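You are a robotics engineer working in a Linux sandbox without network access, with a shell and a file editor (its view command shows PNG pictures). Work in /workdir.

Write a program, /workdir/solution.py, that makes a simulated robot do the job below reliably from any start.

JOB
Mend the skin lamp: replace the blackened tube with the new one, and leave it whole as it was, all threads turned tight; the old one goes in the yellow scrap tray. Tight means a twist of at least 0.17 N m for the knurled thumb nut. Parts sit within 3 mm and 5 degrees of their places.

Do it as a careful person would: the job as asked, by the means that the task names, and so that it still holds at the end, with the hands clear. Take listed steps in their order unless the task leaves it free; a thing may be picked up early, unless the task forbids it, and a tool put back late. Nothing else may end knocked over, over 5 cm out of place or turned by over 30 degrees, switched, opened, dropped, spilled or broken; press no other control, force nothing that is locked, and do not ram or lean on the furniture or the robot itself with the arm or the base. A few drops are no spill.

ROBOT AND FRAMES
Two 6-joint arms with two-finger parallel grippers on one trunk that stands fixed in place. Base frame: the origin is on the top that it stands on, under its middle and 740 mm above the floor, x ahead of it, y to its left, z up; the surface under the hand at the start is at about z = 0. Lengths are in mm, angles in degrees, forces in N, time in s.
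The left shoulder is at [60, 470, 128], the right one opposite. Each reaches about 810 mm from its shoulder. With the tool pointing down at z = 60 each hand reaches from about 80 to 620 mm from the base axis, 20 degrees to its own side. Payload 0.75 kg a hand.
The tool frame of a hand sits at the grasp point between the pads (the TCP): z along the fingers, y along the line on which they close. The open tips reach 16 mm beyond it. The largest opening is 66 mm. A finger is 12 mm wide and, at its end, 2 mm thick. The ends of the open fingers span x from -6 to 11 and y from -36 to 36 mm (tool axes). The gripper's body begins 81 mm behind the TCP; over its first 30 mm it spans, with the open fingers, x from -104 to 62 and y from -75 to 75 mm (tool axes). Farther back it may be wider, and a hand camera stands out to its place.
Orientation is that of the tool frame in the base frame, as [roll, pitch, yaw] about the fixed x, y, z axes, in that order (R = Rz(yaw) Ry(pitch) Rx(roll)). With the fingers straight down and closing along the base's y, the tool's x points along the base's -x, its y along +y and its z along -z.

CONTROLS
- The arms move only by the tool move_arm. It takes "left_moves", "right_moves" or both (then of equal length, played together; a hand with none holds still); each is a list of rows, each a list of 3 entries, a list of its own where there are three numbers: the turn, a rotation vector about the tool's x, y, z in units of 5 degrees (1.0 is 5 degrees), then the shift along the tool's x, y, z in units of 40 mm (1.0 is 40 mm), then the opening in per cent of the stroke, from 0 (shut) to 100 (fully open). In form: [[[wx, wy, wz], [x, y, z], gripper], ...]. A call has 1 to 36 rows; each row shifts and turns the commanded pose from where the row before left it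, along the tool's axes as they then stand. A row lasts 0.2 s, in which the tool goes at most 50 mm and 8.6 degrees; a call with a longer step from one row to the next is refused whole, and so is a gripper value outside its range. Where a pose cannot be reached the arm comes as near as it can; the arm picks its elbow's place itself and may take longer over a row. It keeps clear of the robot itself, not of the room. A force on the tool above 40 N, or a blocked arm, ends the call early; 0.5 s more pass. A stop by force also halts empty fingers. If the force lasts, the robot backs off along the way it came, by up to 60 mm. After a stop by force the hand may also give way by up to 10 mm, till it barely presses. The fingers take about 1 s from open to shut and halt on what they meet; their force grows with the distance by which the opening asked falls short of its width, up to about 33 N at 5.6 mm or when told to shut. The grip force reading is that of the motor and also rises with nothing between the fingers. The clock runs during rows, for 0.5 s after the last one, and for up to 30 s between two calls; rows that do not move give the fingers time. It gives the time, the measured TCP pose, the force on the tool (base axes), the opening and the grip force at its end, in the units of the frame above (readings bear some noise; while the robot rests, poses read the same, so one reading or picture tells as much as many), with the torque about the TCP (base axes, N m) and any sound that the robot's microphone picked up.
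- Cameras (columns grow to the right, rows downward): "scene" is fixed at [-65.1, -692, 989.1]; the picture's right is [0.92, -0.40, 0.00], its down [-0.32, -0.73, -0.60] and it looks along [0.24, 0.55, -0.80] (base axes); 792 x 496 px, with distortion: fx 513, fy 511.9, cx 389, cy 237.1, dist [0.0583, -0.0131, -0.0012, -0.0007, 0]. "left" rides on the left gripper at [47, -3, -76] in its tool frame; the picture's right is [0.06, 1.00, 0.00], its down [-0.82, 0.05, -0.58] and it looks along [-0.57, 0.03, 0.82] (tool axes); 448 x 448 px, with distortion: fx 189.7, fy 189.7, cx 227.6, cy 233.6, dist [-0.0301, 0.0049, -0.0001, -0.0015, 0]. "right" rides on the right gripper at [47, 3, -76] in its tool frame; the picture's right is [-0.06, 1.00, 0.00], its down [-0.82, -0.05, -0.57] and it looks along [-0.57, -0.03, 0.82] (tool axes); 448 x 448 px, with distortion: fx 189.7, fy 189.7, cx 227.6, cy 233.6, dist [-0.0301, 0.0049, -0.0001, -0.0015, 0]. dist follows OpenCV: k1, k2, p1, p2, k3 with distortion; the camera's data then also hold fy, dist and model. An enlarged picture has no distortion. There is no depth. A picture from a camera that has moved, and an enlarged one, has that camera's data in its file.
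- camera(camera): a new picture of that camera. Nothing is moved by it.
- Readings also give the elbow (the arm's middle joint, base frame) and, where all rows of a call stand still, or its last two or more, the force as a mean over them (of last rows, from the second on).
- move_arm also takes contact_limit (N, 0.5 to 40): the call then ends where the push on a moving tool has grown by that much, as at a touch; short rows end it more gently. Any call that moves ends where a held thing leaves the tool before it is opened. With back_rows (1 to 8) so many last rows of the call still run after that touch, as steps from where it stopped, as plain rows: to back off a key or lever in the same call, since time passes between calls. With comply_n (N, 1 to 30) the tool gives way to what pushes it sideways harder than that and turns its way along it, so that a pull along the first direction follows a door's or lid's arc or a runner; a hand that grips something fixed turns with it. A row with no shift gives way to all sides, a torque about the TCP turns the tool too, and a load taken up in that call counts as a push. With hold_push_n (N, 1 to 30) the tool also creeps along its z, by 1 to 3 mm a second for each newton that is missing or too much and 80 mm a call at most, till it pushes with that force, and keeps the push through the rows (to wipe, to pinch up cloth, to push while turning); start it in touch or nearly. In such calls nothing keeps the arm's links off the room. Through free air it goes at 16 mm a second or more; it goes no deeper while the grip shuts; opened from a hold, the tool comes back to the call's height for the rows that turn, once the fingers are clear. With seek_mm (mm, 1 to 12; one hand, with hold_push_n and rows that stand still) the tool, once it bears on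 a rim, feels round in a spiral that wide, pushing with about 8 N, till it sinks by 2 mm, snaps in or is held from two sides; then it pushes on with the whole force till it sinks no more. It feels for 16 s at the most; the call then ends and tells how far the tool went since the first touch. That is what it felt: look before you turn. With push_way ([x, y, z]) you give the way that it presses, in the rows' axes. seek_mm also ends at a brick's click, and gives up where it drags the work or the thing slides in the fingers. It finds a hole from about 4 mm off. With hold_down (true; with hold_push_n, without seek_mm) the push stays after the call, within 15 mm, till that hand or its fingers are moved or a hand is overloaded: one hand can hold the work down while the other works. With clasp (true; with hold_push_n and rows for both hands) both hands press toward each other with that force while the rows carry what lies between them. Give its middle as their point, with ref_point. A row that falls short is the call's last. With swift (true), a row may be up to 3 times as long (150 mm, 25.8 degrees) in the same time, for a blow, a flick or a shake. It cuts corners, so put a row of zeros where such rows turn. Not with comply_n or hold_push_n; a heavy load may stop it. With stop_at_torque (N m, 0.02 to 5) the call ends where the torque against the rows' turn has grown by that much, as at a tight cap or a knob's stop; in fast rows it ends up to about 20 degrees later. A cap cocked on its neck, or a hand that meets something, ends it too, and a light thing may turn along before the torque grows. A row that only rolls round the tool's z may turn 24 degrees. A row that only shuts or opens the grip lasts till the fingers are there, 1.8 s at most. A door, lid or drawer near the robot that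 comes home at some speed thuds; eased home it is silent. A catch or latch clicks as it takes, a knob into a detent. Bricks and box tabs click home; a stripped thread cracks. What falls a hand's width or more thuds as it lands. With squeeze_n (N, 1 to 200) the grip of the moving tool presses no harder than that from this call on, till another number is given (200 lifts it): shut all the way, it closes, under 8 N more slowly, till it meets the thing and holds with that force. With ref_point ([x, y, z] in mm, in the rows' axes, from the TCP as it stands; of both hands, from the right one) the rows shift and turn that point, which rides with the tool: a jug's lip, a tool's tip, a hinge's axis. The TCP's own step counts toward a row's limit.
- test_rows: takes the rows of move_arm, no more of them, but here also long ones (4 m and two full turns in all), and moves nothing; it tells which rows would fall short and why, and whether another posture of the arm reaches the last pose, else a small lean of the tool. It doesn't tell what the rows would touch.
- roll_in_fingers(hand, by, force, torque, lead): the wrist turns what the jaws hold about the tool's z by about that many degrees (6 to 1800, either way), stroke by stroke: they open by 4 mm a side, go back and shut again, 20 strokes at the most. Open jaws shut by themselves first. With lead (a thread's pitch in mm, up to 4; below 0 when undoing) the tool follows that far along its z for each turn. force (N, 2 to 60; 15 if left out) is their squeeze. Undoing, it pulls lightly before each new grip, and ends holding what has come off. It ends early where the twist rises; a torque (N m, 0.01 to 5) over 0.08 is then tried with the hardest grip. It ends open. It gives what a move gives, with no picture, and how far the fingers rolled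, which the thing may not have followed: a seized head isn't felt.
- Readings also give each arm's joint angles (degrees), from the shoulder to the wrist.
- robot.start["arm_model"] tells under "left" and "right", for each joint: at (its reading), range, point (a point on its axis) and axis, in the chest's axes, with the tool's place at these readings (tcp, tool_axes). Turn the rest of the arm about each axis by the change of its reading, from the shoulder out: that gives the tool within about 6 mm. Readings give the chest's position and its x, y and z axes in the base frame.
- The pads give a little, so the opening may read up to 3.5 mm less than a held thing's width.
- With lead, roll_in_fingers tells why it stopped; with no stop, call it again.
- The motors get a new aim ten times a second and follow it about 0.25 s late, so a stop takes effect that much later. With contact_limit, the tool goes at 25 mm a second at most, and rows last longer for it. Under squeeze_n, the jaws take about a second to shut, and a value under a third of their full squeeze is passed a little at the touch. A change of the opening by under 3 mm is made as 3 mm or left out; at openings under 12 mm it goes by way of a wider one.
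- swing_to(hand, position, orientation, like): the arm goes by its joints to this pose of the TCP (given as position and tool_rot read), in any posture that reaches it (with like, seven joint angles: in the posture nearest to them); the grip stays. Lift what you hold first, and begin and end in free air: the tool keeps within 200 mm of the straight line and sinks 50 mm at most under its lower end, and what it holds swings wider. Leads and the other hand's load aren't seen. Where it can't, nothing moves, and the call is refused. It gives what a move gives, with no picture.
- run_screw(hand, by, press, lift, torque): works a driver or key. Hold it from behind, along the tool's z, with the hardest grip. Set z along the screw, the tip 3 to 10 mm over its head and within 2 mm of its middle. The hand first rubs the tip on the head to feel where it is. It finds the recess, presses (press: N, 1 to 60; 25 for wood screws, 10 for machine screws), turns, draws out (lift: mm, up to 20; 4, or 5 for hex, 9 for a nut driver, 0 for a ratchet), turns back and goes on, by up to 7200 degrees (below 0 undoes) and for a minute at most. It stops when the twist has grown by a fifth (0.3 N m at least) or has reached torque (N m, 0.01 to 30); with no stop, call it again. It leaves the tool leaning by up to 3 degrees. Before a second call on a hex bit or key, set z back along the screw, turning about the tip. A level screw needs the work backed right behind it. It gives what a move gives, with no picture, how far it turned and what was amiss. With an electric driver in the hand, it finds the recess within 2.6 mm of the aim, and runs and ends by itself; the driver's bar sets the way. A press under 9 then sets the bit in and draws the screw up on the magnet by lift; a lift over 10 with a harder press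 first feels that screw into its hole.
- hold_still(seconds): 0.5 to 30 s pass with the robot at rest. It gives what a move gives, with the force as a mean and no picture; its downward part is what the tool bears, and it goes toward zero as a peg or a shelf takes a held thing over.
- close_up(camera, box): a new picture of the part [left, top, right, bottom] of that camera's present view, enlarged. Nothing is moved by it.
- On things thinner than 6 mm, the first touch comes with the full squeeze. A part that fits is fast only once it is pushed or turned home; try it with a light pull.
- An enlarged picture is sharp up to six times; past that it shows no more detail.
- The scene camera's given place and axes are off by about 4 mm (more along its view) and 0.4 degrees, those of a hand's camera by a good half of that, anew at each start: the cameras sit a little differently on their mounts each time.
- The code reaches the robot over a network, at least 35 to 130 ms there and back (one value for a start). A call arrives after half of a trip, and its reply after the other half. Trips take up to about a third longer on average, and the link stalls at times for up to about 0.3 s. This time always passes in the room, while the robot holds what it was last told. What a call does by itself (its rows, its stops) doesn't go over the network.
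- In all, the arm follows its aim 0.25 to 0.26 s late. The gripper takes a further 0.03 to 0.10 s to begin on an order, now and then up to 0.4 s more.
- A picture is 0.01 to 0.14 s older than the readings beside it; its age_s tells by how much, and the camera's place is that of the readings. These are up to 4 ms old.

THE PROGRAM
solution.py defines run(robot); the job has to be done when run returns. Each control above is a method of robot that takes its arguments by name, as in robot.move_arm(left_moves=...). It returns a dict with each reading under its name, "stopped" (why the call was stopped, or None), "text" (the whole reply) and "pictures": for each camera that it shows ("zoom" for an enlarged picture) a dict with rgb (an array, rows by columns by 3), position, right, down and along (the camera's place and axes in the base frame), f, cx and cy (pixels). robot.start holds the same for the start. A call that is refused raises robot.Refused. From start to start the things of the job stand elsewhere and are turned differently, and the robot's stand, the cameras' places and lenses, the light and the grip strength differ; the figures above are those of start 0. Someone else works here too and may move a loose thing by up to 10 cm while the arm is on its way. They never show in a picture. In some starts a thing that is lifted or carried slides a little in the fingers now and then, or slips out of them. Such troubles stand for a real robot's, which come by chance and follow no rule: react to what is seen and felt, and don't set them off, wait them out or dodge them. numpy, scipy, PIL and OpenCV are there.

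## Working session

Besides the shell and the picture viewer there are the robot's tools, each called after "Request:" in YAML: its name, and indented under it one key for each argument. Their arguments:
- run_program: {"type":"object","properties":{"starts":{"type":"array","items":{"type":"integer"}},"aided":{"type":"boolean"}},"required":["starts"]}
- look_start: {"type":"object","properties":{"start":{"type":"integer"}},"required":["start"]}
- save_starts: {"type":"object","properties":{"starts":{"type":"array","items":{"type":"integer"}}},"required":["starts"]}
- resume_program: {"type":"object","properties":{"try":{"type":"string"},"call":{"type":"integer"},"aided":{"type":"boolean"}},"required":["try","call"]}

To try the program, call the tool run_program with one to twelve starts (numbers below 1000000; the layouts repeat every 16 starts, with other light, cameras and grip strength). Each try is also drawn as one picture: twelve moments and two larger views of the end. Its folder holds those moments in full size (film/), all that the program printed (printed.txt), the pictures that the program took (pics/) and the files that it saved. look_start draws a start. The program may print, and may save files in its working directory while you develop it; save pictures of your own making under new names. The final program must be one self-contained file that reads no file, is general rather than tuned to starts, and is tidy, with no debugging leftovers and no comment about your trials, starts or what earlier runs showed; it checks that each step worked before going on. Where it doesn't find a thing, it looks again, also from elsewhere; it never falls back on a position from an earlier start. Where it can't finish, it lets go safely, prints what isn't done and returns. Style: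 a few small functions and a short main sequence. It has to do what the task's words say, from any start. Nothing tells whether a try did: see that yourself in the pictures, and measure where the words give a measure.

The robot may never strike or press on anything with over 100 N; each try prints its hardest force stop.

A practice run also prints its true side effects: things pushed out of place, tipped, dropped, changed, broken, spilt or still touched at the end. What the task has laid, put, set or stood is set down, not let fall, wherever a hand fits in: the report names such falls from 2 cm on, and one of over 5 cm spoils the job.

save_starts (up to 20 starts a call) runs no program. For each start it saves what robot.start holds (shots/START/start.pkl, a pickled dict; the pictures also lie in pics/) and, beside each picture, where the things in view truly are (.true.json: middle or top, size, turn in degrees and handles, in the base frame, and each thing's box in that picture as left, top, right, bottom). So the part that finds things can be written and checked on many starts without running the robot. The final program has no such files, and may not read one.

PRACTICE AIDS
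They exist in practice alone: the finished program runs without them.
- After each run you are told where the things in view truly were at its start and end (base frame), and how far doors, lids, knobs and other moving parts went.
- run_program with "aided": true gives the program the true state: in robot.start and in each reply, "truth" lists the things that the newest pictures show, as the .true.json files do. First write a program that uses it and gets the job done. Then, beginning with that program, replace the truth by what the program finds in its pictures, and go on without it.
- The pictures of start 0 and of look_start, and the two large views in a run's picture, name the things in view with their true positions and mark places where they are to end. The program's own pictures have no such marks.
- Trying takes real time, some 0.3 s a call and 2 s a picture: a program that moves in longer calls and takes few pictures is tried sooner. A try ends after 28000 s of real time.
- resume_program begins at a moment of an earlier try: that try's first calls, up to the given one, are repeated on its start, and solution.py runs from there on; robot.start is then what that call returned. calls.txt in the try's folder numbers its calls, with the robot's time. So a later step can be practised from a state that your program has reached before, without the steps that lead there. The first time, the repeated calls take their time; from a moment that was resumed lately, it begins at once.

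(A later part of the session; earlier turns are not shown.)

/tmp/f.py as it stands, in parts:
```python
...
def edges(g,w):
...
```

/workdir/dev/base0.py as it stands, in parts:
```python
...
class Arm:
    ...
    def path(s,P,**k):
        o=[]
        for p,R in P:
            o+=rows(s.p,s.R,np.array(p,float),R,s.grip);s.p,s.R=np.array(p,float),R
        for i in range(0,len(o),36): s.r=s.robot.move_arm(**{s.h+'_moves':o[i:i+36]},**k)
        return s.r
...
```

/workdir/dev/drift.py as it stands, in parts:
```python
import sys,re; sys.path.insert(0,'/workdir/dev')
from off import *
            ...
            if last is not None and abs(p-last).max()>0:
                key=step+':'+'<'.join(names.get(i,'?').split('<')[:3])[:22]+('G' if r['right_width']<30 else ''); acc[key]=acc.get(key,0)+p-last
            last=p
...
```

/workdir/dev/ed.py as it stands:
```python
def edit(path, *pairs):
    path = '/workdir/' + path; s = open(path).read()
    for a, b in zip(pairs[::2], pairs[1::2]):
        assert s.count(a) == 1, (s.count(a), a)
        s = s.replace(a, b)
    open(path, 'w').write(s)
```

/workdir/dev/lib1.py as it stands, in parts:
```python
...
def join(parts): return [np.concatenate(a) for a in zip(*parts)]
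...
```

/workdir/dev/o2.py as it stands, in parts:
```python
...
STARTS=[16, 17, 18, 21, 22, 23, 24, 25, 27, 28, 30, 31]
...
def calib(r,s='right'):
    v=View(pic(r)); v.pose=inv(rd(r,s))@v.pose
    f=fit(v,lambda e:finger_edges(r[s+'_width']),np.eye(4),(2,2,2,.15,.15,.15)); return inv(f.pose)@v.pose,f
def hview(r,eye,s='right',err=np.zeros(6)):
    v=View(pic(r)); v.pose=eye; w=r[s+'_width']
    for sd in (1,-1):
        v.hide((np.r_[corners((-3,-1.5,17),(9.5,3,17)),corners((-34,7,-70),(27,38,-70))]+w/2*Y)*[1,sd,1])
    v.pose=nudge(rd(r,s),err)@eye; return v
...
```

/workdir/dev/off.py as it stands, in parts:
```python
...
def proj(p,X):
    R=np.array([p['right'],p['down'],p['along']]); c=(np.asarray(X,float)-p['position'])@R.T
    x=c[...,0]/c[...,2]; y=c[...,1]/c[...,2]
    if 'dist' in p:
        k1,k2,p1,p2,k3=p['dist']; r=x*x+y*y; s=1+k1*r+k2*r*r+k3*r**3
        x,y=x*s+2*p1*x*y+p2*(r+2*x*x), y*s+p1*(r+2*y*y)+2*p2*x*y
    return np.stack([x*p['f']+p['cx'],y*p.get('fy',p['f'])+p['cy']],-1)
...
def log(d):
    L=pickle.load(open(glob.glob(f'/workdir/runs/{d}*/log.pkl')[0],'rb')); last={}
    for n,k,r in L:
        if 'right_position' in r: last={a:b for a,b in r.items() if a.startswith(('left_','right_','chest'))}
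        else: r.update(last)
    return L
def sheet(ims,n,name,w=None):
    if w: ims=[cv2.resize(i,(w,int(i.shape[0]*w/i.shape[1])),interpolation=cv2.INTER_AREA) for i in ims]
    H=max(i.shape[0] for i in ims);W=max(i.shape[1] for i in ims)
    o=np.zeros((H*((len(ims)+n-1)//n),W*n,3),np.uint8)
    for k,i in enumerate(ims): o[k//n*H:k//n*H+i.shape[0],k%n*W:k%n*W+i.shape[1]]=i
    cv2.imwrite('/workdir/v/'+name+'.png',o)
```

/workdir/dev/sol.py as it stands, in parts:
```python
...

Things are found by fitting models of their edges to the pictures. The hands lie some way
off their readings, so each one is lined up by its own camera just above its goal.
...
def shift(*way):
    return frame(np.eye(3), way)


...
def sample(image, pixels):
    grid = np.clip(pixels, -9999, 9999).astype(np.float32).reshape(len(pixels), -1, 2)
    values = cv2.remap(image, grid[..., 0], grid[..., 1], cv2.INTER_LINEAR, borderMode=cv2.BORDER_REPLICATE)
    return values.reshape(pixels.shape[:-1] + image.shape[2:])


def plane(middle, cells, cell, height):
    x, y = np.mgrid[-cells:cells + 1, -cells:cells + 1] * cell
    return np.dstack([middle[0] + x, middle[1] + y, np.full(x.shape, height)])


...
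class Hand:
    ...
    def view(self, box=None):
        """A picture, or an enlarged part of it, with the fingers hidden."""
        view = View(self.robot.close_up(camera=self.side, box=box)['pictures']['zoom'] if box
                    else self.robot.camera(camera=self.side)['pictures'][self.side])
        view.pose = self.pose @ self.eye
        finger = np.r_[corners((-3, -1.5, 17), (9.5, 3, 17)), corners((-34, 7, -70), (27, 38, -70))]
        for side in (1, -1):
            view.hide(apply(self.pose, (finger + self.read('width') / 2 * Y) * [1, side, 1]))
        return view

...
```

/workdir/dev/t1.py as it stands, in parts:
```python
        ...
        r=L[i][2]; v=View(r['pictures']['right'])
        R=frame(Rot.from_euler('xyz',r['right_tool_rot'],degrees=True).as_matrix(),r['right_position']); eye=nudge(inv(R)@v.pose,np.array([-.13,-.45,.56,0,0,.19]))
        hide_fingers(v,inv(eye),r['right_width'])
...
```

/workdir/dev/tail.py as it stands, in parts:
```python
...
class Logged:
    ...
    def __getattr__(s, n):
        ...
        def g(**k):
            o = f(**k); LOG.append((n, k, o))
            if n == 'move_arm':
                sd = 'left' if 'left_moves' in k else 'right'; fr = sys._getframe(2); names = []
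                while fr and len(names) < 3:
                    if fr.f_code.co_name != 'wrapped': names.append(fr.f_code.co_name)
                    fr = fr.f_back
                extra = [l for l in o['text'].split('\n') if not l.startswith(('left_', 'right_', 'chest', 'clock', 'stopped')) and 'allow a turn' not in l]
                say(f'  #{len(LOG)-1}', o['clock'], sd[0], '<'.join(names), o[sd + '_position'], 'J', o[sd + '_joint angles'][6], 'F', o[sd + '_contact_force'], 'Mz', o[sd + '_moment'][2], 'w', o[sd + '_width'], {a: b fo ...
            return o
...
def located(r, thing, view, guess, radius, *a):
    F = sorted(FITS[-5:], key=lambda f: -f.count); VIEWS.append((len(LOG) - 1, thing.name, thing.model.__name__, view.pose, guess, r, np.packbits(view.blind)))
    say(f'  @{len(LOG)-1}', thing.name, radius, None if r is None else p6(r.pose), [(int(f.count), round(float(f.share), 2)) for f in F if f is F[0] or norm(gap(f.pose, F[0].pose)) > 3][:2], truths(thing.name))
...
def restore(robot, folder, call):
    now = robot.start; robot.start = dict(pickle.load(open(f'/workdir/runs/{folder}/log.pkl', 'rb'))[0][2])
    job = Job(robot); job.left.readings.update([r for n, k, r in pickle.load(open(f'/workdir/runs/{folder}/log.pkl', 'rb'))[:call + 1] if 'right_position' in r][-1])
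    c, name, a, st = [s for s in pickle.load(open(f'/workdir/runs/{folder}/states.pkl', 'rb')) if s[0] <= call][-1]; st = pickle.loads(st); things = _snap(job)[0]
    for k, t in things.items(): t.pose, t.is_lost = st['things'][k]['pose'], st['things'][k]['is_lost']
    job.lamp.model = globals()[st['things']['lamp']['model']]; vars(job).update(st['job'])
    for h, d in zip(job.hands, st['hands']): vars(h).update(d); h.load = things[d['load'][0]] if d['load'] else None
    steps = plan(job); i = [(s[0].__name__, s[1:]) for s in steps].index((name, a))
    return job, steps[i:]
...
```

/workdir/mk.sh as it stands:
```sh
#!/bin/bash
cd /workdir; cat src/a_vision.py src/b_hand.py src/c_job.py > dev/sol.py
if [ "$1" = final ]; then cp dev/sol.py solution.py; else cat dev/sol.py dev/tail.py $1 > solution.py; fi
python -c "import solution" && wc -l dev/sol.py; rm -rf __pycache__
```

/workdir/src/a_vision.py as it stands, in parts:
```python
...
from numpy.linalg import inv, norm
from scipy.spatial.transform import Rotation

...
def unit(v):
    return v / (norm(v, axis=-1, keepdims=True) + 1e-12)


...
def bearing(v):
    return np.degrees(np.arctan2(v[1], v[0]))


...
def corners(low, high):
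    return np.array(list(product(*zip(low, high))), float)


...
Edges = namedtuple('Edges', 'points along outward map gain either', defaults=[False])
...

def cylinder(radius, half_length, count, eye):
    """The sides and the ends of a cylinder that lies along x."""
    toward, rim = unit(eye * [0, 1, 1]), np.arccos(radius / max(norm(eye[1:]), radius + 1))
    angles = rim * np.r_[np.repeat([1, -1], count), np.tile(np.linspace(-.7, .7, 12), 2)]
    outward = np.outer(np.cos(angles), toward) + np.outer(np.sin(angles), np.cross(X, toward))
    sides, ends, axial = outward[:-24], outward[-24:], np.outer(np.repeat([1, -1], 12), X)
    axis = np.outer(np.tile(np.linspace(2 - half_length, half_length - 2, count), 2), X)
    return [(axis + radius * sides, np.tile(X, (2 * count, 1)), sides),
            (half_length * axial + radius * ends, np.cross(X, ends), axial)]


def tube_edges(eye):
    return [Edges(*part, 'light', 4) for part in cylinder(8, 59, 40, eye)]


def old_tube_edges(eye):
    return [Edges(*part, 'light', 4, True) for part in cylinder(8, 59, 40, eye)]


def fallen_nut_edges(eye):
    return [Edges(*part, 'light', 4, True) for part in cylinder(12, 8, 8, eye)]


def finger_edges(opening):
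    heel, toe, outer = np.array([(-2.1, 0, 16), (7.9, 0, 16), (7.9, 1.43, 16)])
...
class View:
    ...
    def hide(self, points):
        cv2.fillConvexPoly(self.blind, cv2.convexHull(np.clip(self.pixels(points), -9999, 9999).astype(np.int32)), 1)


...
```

Request:
run_program:
  starts: [16,21,22,23,25,28]
  aided: true

```text
start 16: the program crashed; ended at 166 s after 97 calls; force stops 0; side effects: none; picture: runs/022_start16/film.png
truly, at the start (base frame, mm): lamp front cover middle [134.0, -130.0, 43.0], turned -90.0 degrees; white tube middle [84.0, -130.0, 30.0], turned -90.0 degrees; new tube middle [300.0, -514.0, 10.0], turned 135.0 degrees; knurled thumb nut middle [134.0, -43.0, 53.0], turned -90.0 degrees; knurled thumb nut middle [134.0, -217.0, 53.0], turned -90.0 degrees; blackened tube middle [184.0, -130.0, 30.0], turned -90.0 degrees; yellow scrap tray top [254.0, 160.0, 4.0], turned -90.0 degrees; lens tissue box middle [559.0, 420.0, 25.0], turned -79.0 degrees; tube packing rest middle [246.0, -483.0, 10.0], turned -77.0 degrees; leaflet middle [466.0, -169.0, 133.0], turned -83.0 degrees; skin lamp body middle [134.0, -198.0, 28.0], turned -90.0 degrees; drying beads tub middle [559.0, 800.0, 45.0], turned -102.0 degrees; yellow scrap tray middle [254.0, 160.0, 14.0], turned -90.0 degrees
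truly, at the end (base frame, mm): lamp front cover middle [135.0, -134.0, 43.0], turned -90.0 degrees; white tube middle [85.0, -134.0, 30.0], turned -90.0 degrees; new tube middle [300.0, -514.0, 10.0], turned 135.0 degrees; knurled thumb nut middle [192.0, 23.0, 12.0], turned -7.0 degrees; knurled thumb nut middle [134.0, -221.0, 53.0], turned -90.0 degrees; blackened tube middle [185.0, -135.0, 30.0], turned -90.0 degrees; yellow scrap tray top [254.0, 160.0, 4.0], turned -90.0 degrees; yellow scrap tray middle [254.0, 160.0, 14.0], turned -90.0 degrees; skin lamp body middle [134.0, -202.0, 28.0], turned -90.0 degrees; leaflet middle [466.0, -169.0, 133.0], turned -83.0 degrees; lens tissue box middle [559.0, 420.0, 25.0], turned -79.0 degrees
calls 97 real 156
Traceback (most recent call last):
  File "solution.py", line 974, in run
    pickle.dump(STATES, open('states.pkl', 'wb')); pickle.dump(LOG, open('log.pkl', 'wb')); pickle.dump(VIEWS, open('views.pkl', 'wb')); open('trace.txt', 'w').write('\n'.join(OUT) + '\n')
                                                                                            ~~~~~~~~~~~^^^^^^^^^^^^^^^^^^^^^^^^^^^^^^^^
_pickle.PicklingError: Can't pickle <class '<run_path>.Fit'>: import of module '<run_path>' failed

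start 21: the program crashed; ended at 168 s after 96 calls; force stops 0; side effects: none; picture: runs/022_start21/film.png
truly, at the start (base frame, mm): lamp front cover middle [134.0, -130.0, 43.0], turned -90.0 degrees; white tube middle [84.0, -130.0, 30.0], turned -90.0 degrees; new tube middle [265.0, -341.0, 8.0], turned 86.0 degrees; knurled thumb nut middle [134.0, -43.0, 53.0], turned -90.0 degrees; knurled thumb nut middle [134.0, -217.0, 53.0], turned -90.0 degrees; blackened tube middle [184.0, -130.0, 30.0], turned -90.0 degrees; yellow scrap tray top [254.0, 160.0, 4.0], turned -90.0 degrees; lens tissue box middle [559.0, 420.0, 25.0], turned -79.0 degrees; leaflet middle [452.0, -223.0, 133.0], turned -102.0 degrees; tube packing rest middle [219.0, -477.0, 10.0], turned -98.0 degrees; yellow scrap tray middle [254.0, 160.0, 14.0], turned -90.0 degrees; drying beads tub middle [559.0, 800.0, 45.0], turned -102.0 degrees; skin lamp body middle [134.0, -197.0, 28.0], turned -90.0 degrees
truly, at the end (base frame, mm): lamp front cover middle [134.0, -134.0, 43.0], turned -90.0 degrees; white tube middle [84.0, -134.0, 30.0], turned -90.0 degrees; new tube middle [265.0, -341.0, 8.0], turned 86.0 degrees; knurled thumb nut middle [248.0, -81.0, 12.0], turned 45.0 degrees; knurled thumb nut middle [134.0, -221.0, 53.0], turned -90.0 degrees; blackened tube middle [184.0, -134.0, 30.0], turned -90.0 degrees; yellow scrap tray top [254.0, 160.0, 4.0], turned -90.0 degrees; skin lamp body middle [134.0, -201.0, 28.0], turned -90.0 degrees; leaflet middle [452.0, -223.0, 133.0], turned -102.0 degrees; yellow scrap tray middle [254.0, 160.0, 14.0], turned -90.0 degrees; lens tissue box middle [559.0, 420.0, 25.0], turned -79.0 degrees; tube packing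 rest middle [219.0, -477.0, 10.0], turned -98.0 degrees
calls 96 real 156
Traceback (most recent call last):
  File "solution.py", line 974, in run
    pickle.dump(STATES, open('states.pkl', 'wb')); pickle.dump(LOG, open('log.pkl', 'wb')); pickle.dump(VIEWS, open('views.pkl', 'wb')); open('trace.txt', 'w').write('\n'.join(OUT) + '\n')
                                                                                            ~~~~~~~~~~~^^^^^^^^^^^^^^^^^^^^^^^^^^^^^^^^
_pickle.PicklingError: Can't pickle <class '<run_path>.Fit'>: import of module '<run_path>' failed

start 22: the program crashed; ended at 139 s after 81 calls; force stops 0; side effects: none; picture: runs/022_start22/film.png
truly, at the start (base frame, mm): lamp front cover middle [134.0, -130.0, 43.0], turned -90.0 degrees; white tube middle [84.0, -130.0, 30.0], turned -90.0 degrees; new tube middle [337.0, -359.0, 11.0], turned -17.0 degrees; knurled thumb nut middle [134.0, -43.0, 53.0], turned -90.0 degrees; knurled thumb nut middle [134.0, -217.0, 53.0], turned -90.0 degrees; blackened tube middle [184.0, -130.0, 30.0], turned -90.0 degrees; yellow scrap tray top [254.0, 160.0, 4.0], turned -90.0 degrees; tube packing rest middle [372.0, -406.0, 10.0], turned -124.0 degrees; lens tissue box middle [559.0, 420.0, 25.0], turned -79.0 degrees; skin lamp body middle [134.0, -197.0, 28.0], turned -90.0 degrees; drying beads tub middle [559.0, 800.0, 45.0], turned -102.0 degrees; yellow scrap tray middle [254.0, 160.0, 14.0], turned -90.0 degrees; leaflet middle [480.0, -68.0, 133.0], turned -101.0 degrees
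truly, at the end (base frame, mm): 
EXC ValueError('min() iterable argument is empty') ['_run', 'true_of']
calls 81 real 142
Traceback (most recent call last):
  File "solution.py", line 974, in run
    pickle.dump(STATES, open('states.pkl', 'wb')); pickle.dump(LOG, open('log.pkl', 'wb')); pickle.dump(VIEWS, open('views.pkl', 'wb')); open('trace.txt', 'w').write('\n'.join(OUT) + '\n')
                                                                                            ~~~~~~~~~~~^^^^^^^^^^^^^^^^^^^^^^^^^^^^^^^^
_pickle.PicklingError: Can't pickle <class '<run_path>.Fit'>: import of module '<run_path>' failed

start 23: the program crashed; ended at 173 s after 102 calls; force stops 0; side effects: none; picture: runs/022_start23/film.png
truly, at the start (base frame, mm): lamp front cover middle [134.0, -130.0, 43.0], turned -90.0 degrees; white tube middle [84.0, -130.0, 30.0], turned -90.0 degrees; new tube middle [298.0, -407.0, 12.0], turned -154.0 degrees; knurled thumb nut middle [134.0, -43.0, 53.0], turned -90.0 degrees; knurled thumb nut middle [134.0, -217.0, 53.0], turned -90.0 degrees; blackened tube middle [184.0, -130.0, 30.0], turned -90.0 degrees; yellow scrap tray top [254.0, 160.0, 4.0], turned -90.0 degrees; lens tissue box middle [559.0, 420.0, 25.0], turned -79.0 degrees; tube packing rest middle [315.0, -374.0, 10.0], turned -93.0 degrees; yellow scrap tray middle [254.0, 160.0, 14.0], turned -90.0 degrees; drying beads tub middle [559.0, 800.0, 45.0], turned -102.0 degrees; skin lamp body middle [134.0, -198.0, 28.0], turned -90.0 degrees; leaflet middle [494.0, -112.0, 133.0], turned -81.0 degrees
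truly, at the end (base frame, mm): lamp front cover middle [134.0, -133.0, 43.0], turned -90.0 degrees; white tube middle [84.0, -133.0, 30.0], turned -90.0 degrees; new tube middle [298.0, -407.0, 12.0], turned -154.0 degrees; knurled thumb nut middle [134.0, -220.0, 53.0], turned -90.0 degrees; blackened tube middle [184.0, -133.0, 30.0], turned -90.0 degrees; yellow scrap tray top [254.0, 160.0, 4.0], turned -90.0 degrees; skin lamp body middle [134.0, -200.0, 28.0], turned -90.0 degrees; yellow scrap tray middle [254.0, 160.0, 14.0], turned -90.0 degrees; leaflet middle [494.0, -112.0, 133.0], turned -81.0 degrees; tube packing rest middle [315.0, -374.0, 10.0], turned -93.0 degrees; lens tissue box middle [559.0, 420.0, 25.0], turned -79.0 degrees
EXC Trouble("the nut isn't where it was") ['_run', 'pick_nut', 'reach', 'line_up', 'sight']
calls 102 real 158
Traceback (most recent call last):
  File "solution.py", line 974, in run
    pickle.dump(STATES, open('states.pkl', 'wb')); pickle.dump(LOG, open('log.pkl', 'wb')); pickle.dump(VIEWS, open('views.pkl', 'wb')); open('trace.txt', 'w').write('\n'.join(OUT) + '\n')
                                                                                            ~~~~~~~~~~~^^^^^^^^^^^^^^^^^^^^^^^^^^^^^^^^
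_pickle.PicklingError: Can't pickle <class '<run_path>.Fit'>: import of module '<run_path>' failed

start 25: the program crashed; ended at 167 s after 97 calls; force stops 0; side effects: none; picture: runs/022_start25/film.png
truly, at the start (base frame, mm): lamp front cover middle [134.0, -130.0, 43.0], turned -90.0 degrees; white tube middle [84.0, -130.0, 30.0], turned -90.0 degrees; new tube middle [222.0, -646.0, 8.0], turned 46.0 degrees; knurled thumb nut middle [134.0, -43.0, 53.0], turned -90.0 degrees; knurled thumb nut middle [134.0, -217.0, 53.0], turned -90.0 degrees; blackened tube middle [184.0, -130.0, 30.0], turned -90.0 degrees; yellow scrap tray top [254.0, 160.0, 4.0], turned -90.0 degrees; lens tissue box middle [559.0, 420.0, 25.0], turned -79.0 degrees; leaflet middle [471.0, -217.0, 133.0], turned -81.0 degrees; tube packing rest middle [193.0, -511.0, 10.0], turned -110.0 degrees; yellow scrap tray middle [254.0, 160.0, 14.0], turned -90.0 degrees; drying beads tub middle [559.0, 800.0, 45.0], turned -102.0 degrees; skin lamp body middle [134.0, -198.0, 28.0], turned -90.0 degrees
truly, at the end (base frame, mm): lamp front cover middle [134.0, -133.0, 43.0], turned -90.0 degrees; white tube middle [84.0, -133.0, 30.0], turned -90.0 degrees; new tube middle [222.0, -646.0, 8.0], turned 46.0 degrees; knurled thumb nut middle [531.0, 11.0, 14.0], turned -52.0 degrees; knurled thumb nut middle [134.0, -220.0, 53.0], turned -90.0 degrees; blackened tube middle [184.0, -133.0, 30.0], turned -90.0 degrees; yellow scrap tray top [254.0, 160.0, 4.0], turned -90.0 degrees; skin lamp body middle [134.0, -200.0, 28.0], turned -90.0 degrees; yellow scrap tray middle [254.0, 160.0, 14.0], turned -90.0 degrees; leaflet middle [471.0, -217.0, 133.0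], turned -81.0 degrees; lens tissue box middle [559.0, 420.0, 25.0], turned -79.0 degrees; tube packing rest middle [193.0, -511.0, 10.0], turned -110.0 degrees
EXC Trouble("the nut isn't where it was") ['_run', 'pick_nut', 'reach', 'line_up', 'sight']
calls 97 real 158
Traceback (most recent call last):
  File "solution.py", line 974, in run
    pickle.dump(STATES, open('states.pkl', 'wb')); pickle.dump(LOG, open('log.pkl', 'wb')); pickle.dump(VIEWS, open('views.pkl', 'wb')); open('trace.txt', 'w').write('\n'.join(OUT) + '\n')
                                                                                            ~~~~~~~~~~~^^^^^^^^^^^^^^^^^^^^^^^^^^^^^^^^
_pickle.PicklingError: Can't pickle <class '<run_path>.Fit'>: import of module '<run_path>' failed

start 28: the program crashed; ended at 145 s after 81 calls; force stops 0; side effects: none; picture: runs/022_start28/film.png
truly, at the start (base frame, mm): lamp front cover middle [134.0, -130.0, 43.0], turned -90.0 degrees; white tube middle [84.0, -130.0, 30.0], turned -90.0 degrees; new tube middle [280.0, -277.0, 8.0], turned 133.0 degrees; knurled thumb nut middle [134.0, -43.0, 53.0], turned -90.0 degrees; knurled thumb nut middle [134.0, -217.0, 53.0], turned -90.0 degrees; blackened tube middle [184.0, -130.0, 30.0], turned -90.0 degrees; tube packing rest middle [254.0, -470.0, 10.0], turned -90.0 degrees; lens tissue box middle [559.0, 420.0, 25.0], turned -79.0 degrees; leaflet middle [497.0, -143.0, 133.0], turned -87.0 degrees; skin lamp body middle [134.0, -197.0, 28.0], turned -90.0 degrees; drying beads tub middle [559.0, 800.0, 45.0], turned -102.0 degrees; yellow scrap tray middle [254.0, 160.0, 14.0], turned -90.0 degrees
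truly, at the end (base frame, mm): lamp front cover middle [135.0, -134.0, 43.0], turned -91.0 degrees; white tube middle [85.0, -134.0, 30.0], turned -91.0 degrees; new tube middle [280.0, -277.0, 8.0], turned 133.0 degrees; knurled thumb nut middle [273.0, -69.0, 8.0], turned -43.0 degrees; knurled thumb nut middle [134.0, -221.0, 53.0], turned -91.0 degrees; blackened tube middle [185.0, -135.0, 30.0], turned -91.0 degrees; yellow scrap tray top [254.0, 160.0, 4.0], turned -90.0 degrees; yellow scrap tray middle [254.0, 160.0, 14.0], turned -90.0 degrees; skin lamp body middle [134.0, -202.0, 28.0], turned -91.0 degrees; leaflet middle [497.0, -143.0, 133.0], turned -87.0 degrees; lens tissue box middle [559.0, 420.0, 25.0], turned -79.0 degrees
calls 81 real 142
Traceback (most recent call last):
  File "solution.py", line 974, in run
    pickle.dump(STATES, open('states.pkl', 'wb')); pickle.dump(LOG, open('log.pkl', 'wb')); pickle.dump(VIEWS, open('views.pkl', 'wb')); open('trace.txt', 'w').write('\n'.join(OUT) + '\n')
                                                                                            ~~~~~~~~~~~^^^^^^^^^^^^^^^^^^^^^^^^^^^^^^^^
_pickle.PicklingError: Can't pickle <class '<run_path>.Fit'>: import of module '<run_path>' failed
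```

```bash
cd /workdir && python - <<'E'
import sys; sys.path.insert(0,'/workdir/dev')
from ed import edit
edit('dev/tail.py',"view.pose, guess, r, np","view.pose, guess, r and r.pose, np")
from off import *
ims=[]
for s in (16,21,22,23,25,28):
    L=log(f'022_start{s}')
    for i,(n,k,r) in enumerate(L):
        if i>76:
            t=[(o['centre'],o['yaw'],o['tilt']) for o in r.get('truth',[]) if 'nut' in o['name'] and o['centre'][1]>-200]
            if n=='close_up' or (n=='move_arm' and r['right_width']>60 and L[i-1][2]['right_width']<30): print(s,i,n,r['right_position'],r['right_tool_rot'],t)
            if 'camera' in k and (s,i) in [(16,81),(21,81),(28,81),(23,81)] or s in(16,21) and 'camera' in k and i>len(L)-9: ims.append((s,i,list(r['pictures'].values())[0]['rgb'][:,:,::-1]))
print([(a,b) for a,b,c in ims]); sheet([c for a,b,c in ims][:9],3,'a')
E
```

```text
16 80 move_arm [185.5, 1.1, 104.4] [180.0, -2.0, 162.2] [([193.0, 22.0, 12.0], -7.0, 90)]
16 83 close_up [185.3, 1.8, 262.5] [-179.7, -2.2, 179.6] [([192.0, 23.0, 12.0], -7.0, 90)]
21 80 move_arm [153.9, 14.2, 102.9] [179.4, 24.9, 175.3] [([246.0, -83.0, 13.0], 45.0, 90)]
21 83 close_up [151.6, 13.2, 258.7] [-179.2, -0.8, -179.7] [([248.0, -81.0, 12.0], 45.0, 90)]
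22 78 move_arm [188.7, 14.8, 103.3] [179.5, 12.3, 162.9] []
22 81 close_up [186.3, 16.3, 239.8] [-179.2, -0.9, -179.6] []
23 83 move_arm [200.5, 9.5, 107.4] [177.2, 23.0, 141.6] []
23 86 close_up [198.3, 12.5, 236.6] [178.6, -1.6, -179.9] []
25 77 move_arm [184.4, 18.8, 100.0] [177.9, 16.4, 150.4] [([525.0, 13.0, 14.0], -34.0, 111)]
25 80 close_up [183.6, 20.9, 221.2] [-178.7, 1.6, -179.7] [([531.0, 11.0, 14.0], -52.0, 109)]
28 78 move_arm [198.3, 3.4, 104.2] [178.2, 20.7, 141.0] [([270.0, -73.0, 10.0], -43.0, 20)]
28 81 close_up [197.4, 5.6, 245.1] [-178.6, 0.2, -179.7] [([273.0, -69.0, 8.0], -43.0, 0)]
[(16, 92), (16, 94), (16, 97), (21, 91), (21, 93), (21, 96), (23, 81), (28, 81)]
```

View /workdir/v/a.png

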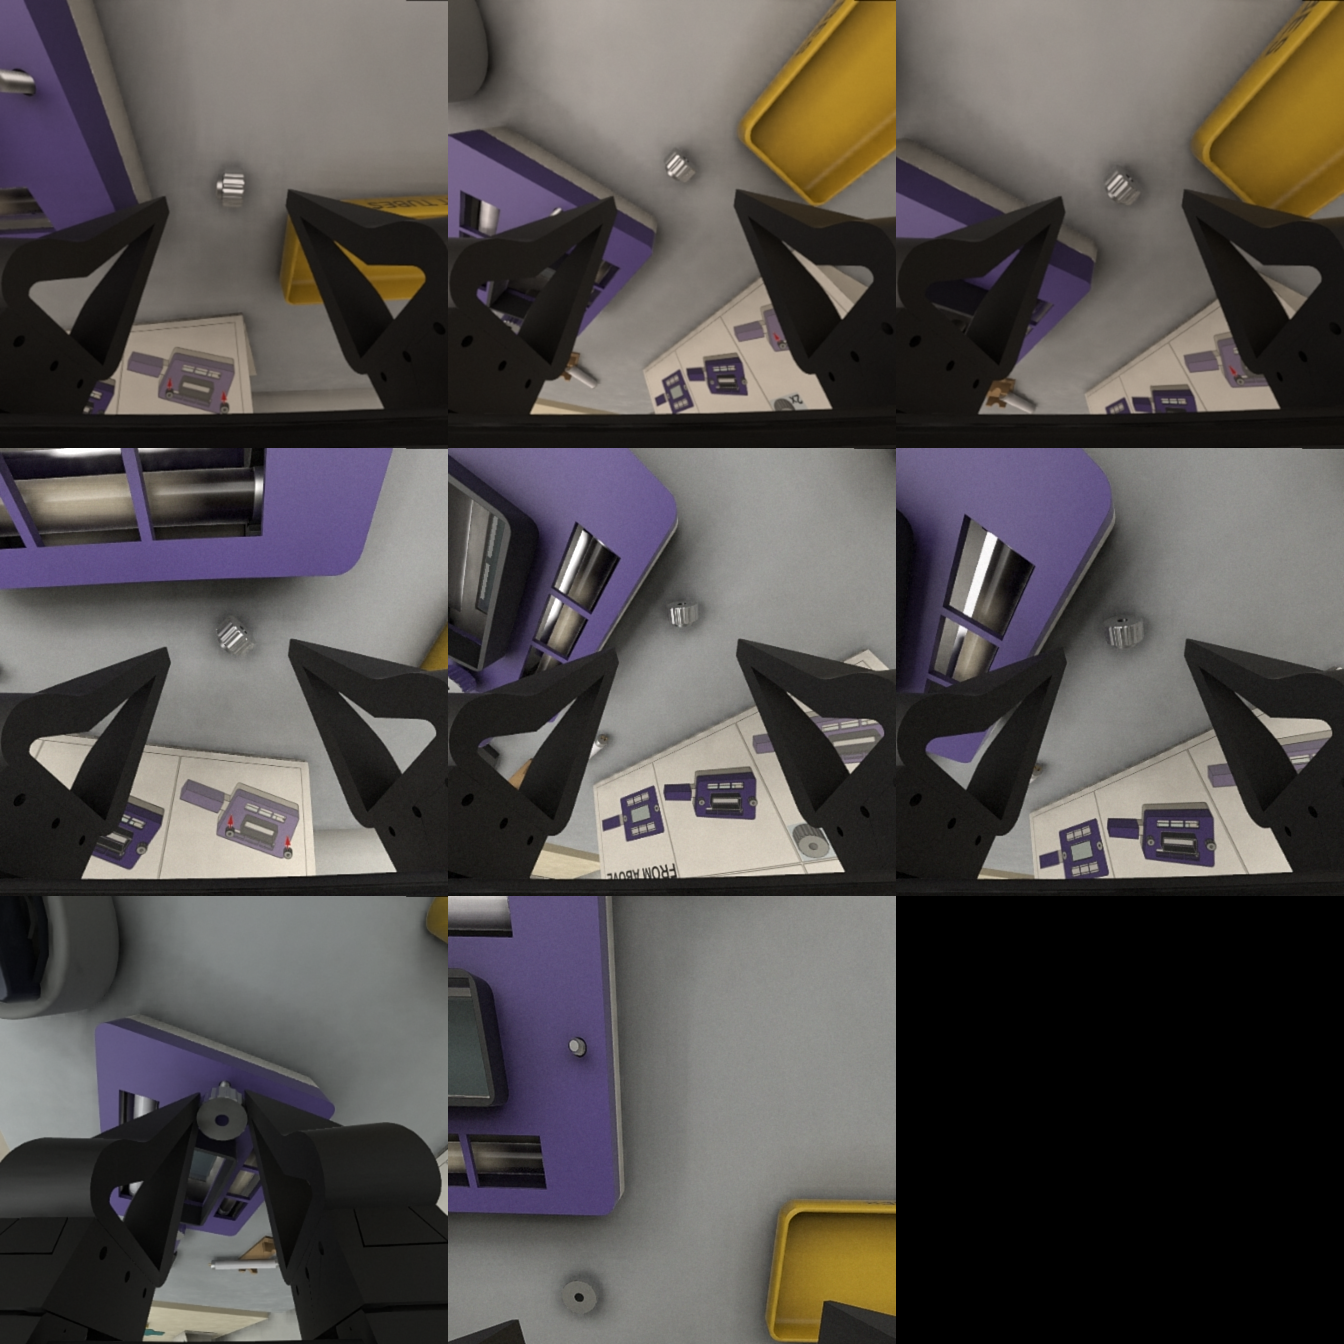

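```bash
cd /workdir && python - <<'E'
import sys; sys.path.insert(0,'/workdir/dev')
from off import *
ims=[]
for s in (16,21,28):
    L=log(f'022_start{s}')
    for i,(n,k,r) in enumerate(L):
        if i>80 and 'camera' in k:
            t=[o for o in r.get('truth',[]) if 'nut' in o['name'] and o['centre'][1]>-200]
            if not t: continue
            p=list(r['pictures'].values())[0]; u=proj(p,t[0]['centre'])
            im=p['rgb'][:,:,::-1].copy(); g=cv2.GaussianBlur(abs(cv2.Laplacian(im.min(2).astype(np.float32),-1)),(0,0),6)
            m=np.zeros_like(g); cv2.circle(m,tuple(u.astype(int)),35,1,-1); y,x=np.unravel_index((g*m).argmax(),g.shape)
            c=cv2.resize(cv2.getRectSubPix(im,(70,70),(float(x),float(y))),None,fx=3.5,fy=3.5,interpolation=cv2.INTER_CUBIC); cv2.putText(c,f'{s}.{i}',(3,15),0,.5,(0,0,255)); ims.append(c)
sheet(ims,5,'a')
E
```

```text
(no output)
```

View /workdir/v/a.png

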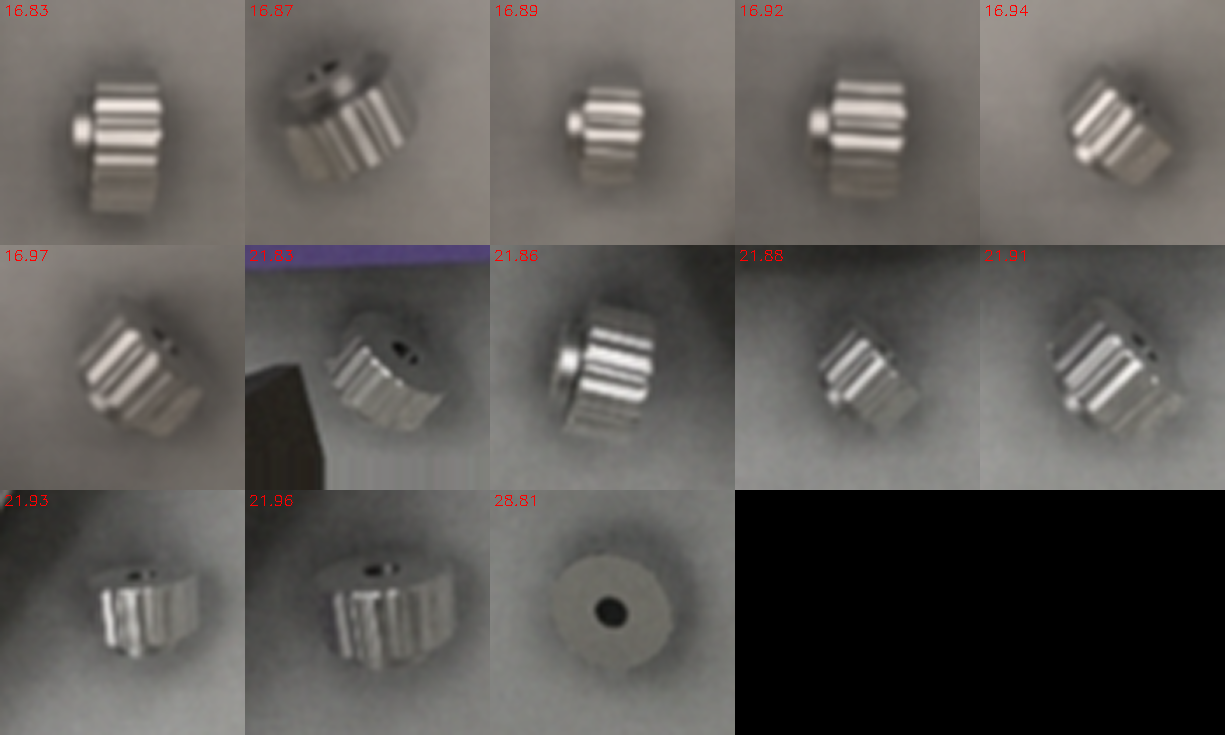

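```bash
cd /workdir && cat > dev/t5.py <<'E'
import sys; sys.path.insert(0,'/workdir/dev')
from o2 import *
def knurl(view, guess, radius):
    points = plane(guess[:3, 3], 2 * radius + 60, .5, guess[2, 3] + 10)
    pixels = view.pixels(points)
    light = cv2.GaussianBlur(sample(view.maps['light'], pixels), (0, 0), 1)
    fall = np.gradient(light, axis=0) + 1j * np.gradient(light, axis=1)
    fall *= (cv2.dilate(sample(view.blind, pixels), np.ones((9, 9))) == 0) / np.hypot(abs(fall), C)
    from scipy.ndimage import gaussian_filter as G
    grain = G(fall ** 2, 7) - G(fall, 7) ** 2
    busy = abs(fall) ** 2
    score = abs(grain) - K * (4 * G(busy, 24) - G(busy, 12)) / 3
    return points, score, grain
for C,K in ((.03,1),(.05,1),(.05,2)):
  print(C,K)
  for s in (16,21,22,23,25,28):
    L=log(f'022_start{s}'); eye,_=calib([r for n,k,r in L if n=='close_up' and k['camera']=='right'][0]); out=[]
    for i,(n,k,r) in enumerate(L):
        if i>79 and 'camera' in k and (n=='close_up' or s<22 and r['right_width']>60):
            t=[o for o in r.get('truth',[]) if 'nut' in o['name'] and o['centre'][1]>-200 and o['tilt']==90]
            v=hview(r,eye); g=shift(*r['right_position'][:2],12)
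            P,S,Gr=knurl(v,g,170 if n=='close_up' else 40)
            near=norm(P[...,:2]-t[0]['centre'][:2],axis=2)<35 if t else np.zeros(S.shape,bool)
            j=np.unravel_index(np.where(near,S,-9).argmax(),S.shape); f=np.unravel_index(np.where(near,-9,S).argmax(),S.shape)
            out.append((f'{i}: {S[j]:.2f} {(P[j][:2]-t[0]["centre"][:2]).round()} a{np.degrees(np.angle(Gr[j]))/2+90:.0f}' if t else f'{i}')+f' /{S[f]:.2f}'+(f'{P[f][:2].round()}' if n=='close_up' else ''))
    print('  ',s,' | '.join(out))
E
python dev/t5.py
```

```text
0.03 1
   16 83: 0.28 [-10.  -6.] a85 /0.44[201. 130.] | 87: 0.25 [-4. -1.] a84 /0.36 | 89: 0.32 [-7. -4.] a84 /0.21 | 92: 0.36 [-6. -3.] a83 /0.17 | 94: 0.28 [-6. -5.] a83 /0.32 | 97: 0.28 [-4. -4.] a83 /0.29
   21 83: 0.04 [-30.  16.] a98 /0.36[ 194. -144.] | 86: 0.27 [-35.  -3.] a89 /0.36 | 88: 0.23 [-4. -5.] a133 /0.20 | 91: 0.23 [-3. -5.] a134 /0.23 | 93: 0.19 [-35.   4.] a89 /0.36 | 96: 0.25 [-35.   3.] a89 /0.40
   22 81 /0.42[209. 134.]
   23 86 /0.47[207. 138.]
   25 80 /0.43[222. 130.]
   28 81 /0.44[224. 123.]
0.05 1
   16 83: 0.27 [-10.  -6.] a85 /0.39[  87. -101.] | 87: 0.21 [-4. -1.] a84 /0.28 | 89: 0.28 [-6. -4.] a84 /0.15 | 92: 0.32 [-5. -3.] a83 /0.13 | 94: 0.25 [-6. -5.] a84 /0.25 | 97: 0.26 [-4. -4.] a83 /0.22
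   21 83: 0.03 [-30.  12.] a94 /0.30[ 194. -144.] | 86: 0.24 [-6. -6.] a132 /0.32 | 88: 0.24 [-4. -5.] a133 /0.19 | 91: 0.24 [-3. -5.] a134 /0.18 | 93: 0.18 [-4. -6.] a133 /0.31 | 96: 0.22 [-35.   3.] a89 /0.36
   22 81 /0.35[209. 134.]
   23 86 /0.39[207. 138.]
   25 80 /0.34[182. -83.]
   28 81 /0.40[ 88. -80.]
0.05 2
   16 83: 0.14 [-10.  -6.] a85 /0.25[201. 131.] | 87: 0.09 [-4. -1.] a84 /0.20 | 89: 0.18 [-6. -4.] a84 /0.07 | 92: 0.21 [-5. -3.] a83 /0.06 | 94: 0.13 [-6. -5.] a84 /0.13 | 97: 0.15 [-4. -4.] a83 /0.13
   21 83: -0.00 [35. -5.] a90 /0.18[191. -41.] | 86: 0.05 [-6. -6.] a132 /0.12 | 88: 0.10 [-4. -5.] a133 /0.06 | 91: 0.10 [-2. -4.] a134 /0.05 | 93: 0.04 [-4. -6.] a133 /0.19 | 96: 0.01 [-35.   3.] a89 /0.21
   22 81 /0.24[209. 135.]
   23 86 /0.28[207. 140.]
   25 80 /0.24[222. 130.]
   28 81 /0.27[ 88. -79.]
```

```bash
cd /workdir && python - <<'E'
import sys; sys.path.insert(0,'/workdir/dev')
from ed import edit
edit('dev/t5.py','''    busy = abs(fall) ** 2
    score = abs(grain) - K * (4 * G(busy, 24) - G(busy, 12)) / 3
''','''    busy = G(abs(fall) ** 2, 7)
    across = np.sqrt(grain / (abs(grain) + 1e-9))
    cells, along = np.indices(grain.shape).T, 34 * np.dstack([across.real, -across.imag])
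    score = abs(grain) - K * np.maximum(sample(abs(grain), cells + along), sample(abs(grain), cells - along))
''','((.03,1),(.05,1),(.05,2))','((.02,1),(.04,1),(.02,1.5))')
E
python dev/t5.py
```

```text
0.02 1
   16 83: 0.49 [-10.  -6.] a85 /0.73[ 194. -144.] | 87: 0.47 [-5. -1.] a84 /0.21 | 89: 0.50 [-6. -4.] a84 /0.19 | 92: 0.55 [-6. -3.] a83 /0.09 | 94: 0.52 [-5. -5.] a83 /0.32 | 97: 0.51 [-4. -4.] a83 /0.42
   21 83: 0.20 [3. 3.] a127 /0.67[ 78. -98.] | 86: 0.50 [-6. -6.] a132 /0.68 | 88: 0.49 [-4. -5.] a133 /0.28 | 91: 0.46 [-3. -4.] a134 /0.26 | 93: 0.42 [-1. -3.] a135 /0.25 | 96: 0.35 [-1. -3.] a135 /0.52
   22 81 /0.39[ 182. -104.]
   23 86 /0.52[144. -90.]
   25 80 /0.50[181. -90.]
   28 81 /0.62[ 157. -107.]
0.04 1
   16 83: 0.42 [-10.  -6.] a85 /0.61[  88. -104.] | 87: 0.35 [-5. -1.] a84 /0.18 | 89: 0.42 [-7. -4.] a84 /0.08 | 92: 0.46 [-6. -3.] a83 /0.07 | 94: 0.40 [-6. -5.] a83 /0.25 | 97: 0.41 [-4. -4.] a83 /0.24
   21 83: 0.11 [3. 3.] a127 /0.52[ 194. -145.] | 86: 0.42 [-6. -6.] a132 /0.58 | 88: 0.41 [-4. -5.] a133 /0.23 | 91: 0.40 [-3. -4.] a134 /0.23 | 93: 0.33 [-2. -5.] a134 /0.18 | 96: 0.28 [-1. -4.] a134 /0.42
   22 81 /0.37[ 183. -104.]
   23 86 /0.43[165. -80.]
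   25 80 /0.46[181. -90.]
   28 81 /0.55[ 88. -84.]
0.02 1.5
   16 83: 0.45 [-10.  -7.] a85 /0.71[ 194. -144.] | 87: 0.46 [-6. -1.] a84 /0.13 | 89: 0.47 [-6. -4.] a84 /0.14 | 92: 0.52 [-6. -4.] a83 /0.09 | 94: 0.51 [-5. -5.] a83 /0.28 | 97: 0.49 [-4. -4.] a83 /0.39
   21 83: 0.18 [3. 3.] a127 /0.65[ 78. -98.] | 86: 0.47 [-6. -7.] a132 /0.64 | 88: 0.47 [-4. -5.] a133 /0.19 | 91: 0.43 [-3. -4.] a134 /0.21 | 93: 0.41 [-1. -3.] a135 /0.17 | 96: 0.32 [8. 8.] a126 /0.48
   22 81 /0.37[ 166. -113.]
   23 86 /0.50[144. -90.]
   25 80 /0.40[181. -90.]
   28 81 /0.59[ 88. -84.]
```

```bash
cd /workdir && python - <<'E'
import sys; sys.path.insert(0,'/workdir/dev')
from ed import edit
edit('src/a_vision.py','''def fallen_nut_edges(eye):
    return [Edges(*part, 'light', 4, True) for part in cylinder(12, 8, 8, eye)]


''','','''def cylinder(radius, half_length, count, eye):
    """The sides and the ends of a cylinder that lies along x."""
    toward, rim = unit(eye * [0, 1, 1]), np.arccos(radius / max(norm(eye[1:]), radius + 1))
    angles = rim * np.r_[np.repeat([1, -1], count), np.tile(np.linspace(-.7, .7, 12), 2)]
    outward = np.outer(np.cos(angles), toward) + np.outer(np.sin(angles), np.cross(X, toward))
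    sides, ends, axial = outward[:-24], outward[-24:], np.outer(np.repeat([1, -1], 12), X)
    axis = np.outer(np.tile(np.linspace(2 - half_length, half_length - 2, count), 2), X)
    return [(axis + radius * sides, np.tile(X, (2 * count, 1)), sides),
            (half_length * axial + radius * ends, np.cross(X, ends), axial)]


def tube_edges(eye):
    return [Edges(*part, 'light', 4) for part in cylinder(8, 59, 40, eye)]


def old_tube_edges(eye):
    return [Edges(*part, 'light', 4, True) for part in cylinder(8, 59, 40, eye)]
''','''def tube_edges(eye):
    """The sides of the glass and its borders with the caps; the tube lies along x."""
    toward, rim = unit(eye * [0, 1, 1]), np.arccos(8 / max(norm(eye[1:]), 9))
    angles = rim * np.r_[np.repeat([1, -1], 40), np.tile(np.linspace(-.7, .7, 12), 2)]
    sides, ends = np.split(np.outer(np.cos(angles), toward) + np.outer(np.sin(angles), np.cross(X, toward)), [80])
    axis, axial = np.outer(np.tile(np.linspace(-57, 57, 40), 2), X), np.outer(np.repeat([1, -1], 12), X)
    return [Edges(axis + 8 * sides, np.tile(X, (80, 1)), sides, 'light', 4),
            Edges(59 * axial + 8 * ends, np.cross(X, ends), axial, 'light', 4)]


def old_tube_edges(eye):
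    return [edges._replace(either=True) for edges in tube_edges(eye)]
''','from scipy.spatial','from scipy.ndimage import gaussian_filter\nfrom scipy.spatial')
open('src/a_vision.py','a').write('''

def stripes(view, points):
    """How much each point of a half-millimetre grid looks like a knurl's short stripes, and their bearing."""
    pixels = view.pixels(points)
    light = gaussian_filter(sample(view.maps['light'], pixels), 1)
    fall = np.gradient(light, axis=0) + 1j * np.gradient(light, axis=1)
    fall *= (cv2.dilate(sample(view.blind, pixels), np.ones((9, 9))) == 0) / np.hypot(abs(fall), .03)
    balance = 1 - abs(gaussian_filter(fall, 7)) / (gaussian_filter(abs(fall), 7) + 1e-6)
    grain = gaussian_filter(fall ** 2, 7) * balance
    angle = np.angle(-grain) / 2
    cells, beyond = np.indices(grain.shape).T, 34 * np.dstack([np.sin(angle), np.cos(angle)])
    score = abs(grain) - np.maximum(sample(abs(grain), cells + beyond), sample(abs(grain), cells - beyond))
    return score - gaussian_filter(abs(sample(view.maps['warm'], pixels)), 7), np.degrees(angle)
''')
E
cat > dev/t5.py <<'E'
import sys; sys.path.insert(0,'/workdir/dev')
from o2 import *
for s in (16,21,22,23,25,28):
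    L=log(f'022_start{s}'); eye,_=calib([r for n,k,r in L if n=='close_up' and k['camera']=='right'][0]); out=[]
    for i,(n,k,r) in enumerate(L):
        if i>79 and 'camera' in k and (n=='close_up' or s<22 and r['right_width']>60):
            t=[o for o in r.get('truth',[]) if 'nut' in o['name'] and o['centre'][1]>-200 and o['tilt']==90]
            v=hview(r,eye); g=shift(*r['right_position'][:2],12); v.hide(corners((54,-210,45),(214,-55,65)))
            P=plane(g[:3,3],340 if n=='close_up' else 100,.5,22); t0=time.time(); S,A=stripes(v,P)
            near=norm(P[...,:2]-t[0]['centre'][:2],axis=2)<25 if t else np.zeros(S.shape,bool)
            j=np.unravel_index(np.where(near,S,-9).argmax(),S.shape); f=np.unravel_index(np.where(near,-9,S).argmax(),S.shape)
            out.append((f'{i}: {S[j]:.2f} {(P[j][:2]-t[0]["centre"][:2]).round()} a{A[j]:.0f}' if t else f'{i}')+f' /{S[f]:.2f}'+(f'{P[f][:2].round()}' if S[f]>.12 else ''))
    print('  ',s,' | '.join(out))
for s in STARTS:
    L=log(f'016_start{s}'); Z_=[(i,r) for i,(n,k,r) in enumerate(L) if n=='close_up' and k['camera']=='right']; eye,_=calib(Z_[0][1]); out=[]
    for i,r in Z_[1:]:
        v=hview(r,eye); v.hide(corners((54,-210,45),(214,-55,65))); P=plane(r['right_position'],340,.5,22); S,A=stripes(v,P); f=np.unravel_index(S.argmax(),S.shape); out.append(f'{i} z{r["right_position"][2]:.0f} {S[f]:.2f}{P[f][:2].round()}')
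    print(s,out)
E
python dev/t5.py
```

```text
   16 83: 0.43 [-12.  -6.] a85 /0.10 | 87: 0.32 [-6. -1.] a83 /-0.01 | 89: 0.43 [-8. -3.] a84 /0.15[199. -33.] | 92: 0.47 [-7. -3.] a83 /-0.01 | 94: 0.42 [-6. -5.] a83 /0.12[199. -29.] | 97: 0.41 [-6. -4.] a83 /0.21[206. -32.]
   21 83: 0.15 [ -6. -12.] a-44 /0.29[52. -0.] | 86: 0.46 [-5. -6.] a-48 /0.02 | 88: 0.44 [-4. -5.] a-47 /-0.00 | 91: 0.45 [-4. -6.] a-46 /-0.01 | 93: 0.37 [-3. -5.] a-46 /0.13[212. -50.] | 96: 0.32 [-1. -3.] a-45 /0.27[213. -51.]
   22 81 /0.11
   23 86 /0.12[189. -14.]
   25 80 /0.14[205. -23.]
   28 81 /0.21[273. -58.]
16 ['17 z101 0.26[ 149. -244.]']
17 ['17 z101 0.22[ 150. -251.]']
18 ['17 z102 0.18[  95. -231.]']
21 ['17 z102 0.27[ 153. -244.]']
22 ['17 z102 0.24[ 154. -243.]']
23 ['17 z103 0.26[ 141. -230.]']
24 ['17 z100 0.21[ 154. -232.]']
25 ['17 z100 0.21[ 157. -239.]']
27 ['17 z102 0.24[ 152. -252.]']
28 ['17 z103 0.23[ 153. -236.]']
30 ['17 z100 0.21[ 148. -247.]']
31 ['17 z101 0.20[ 148. -230.]']
```

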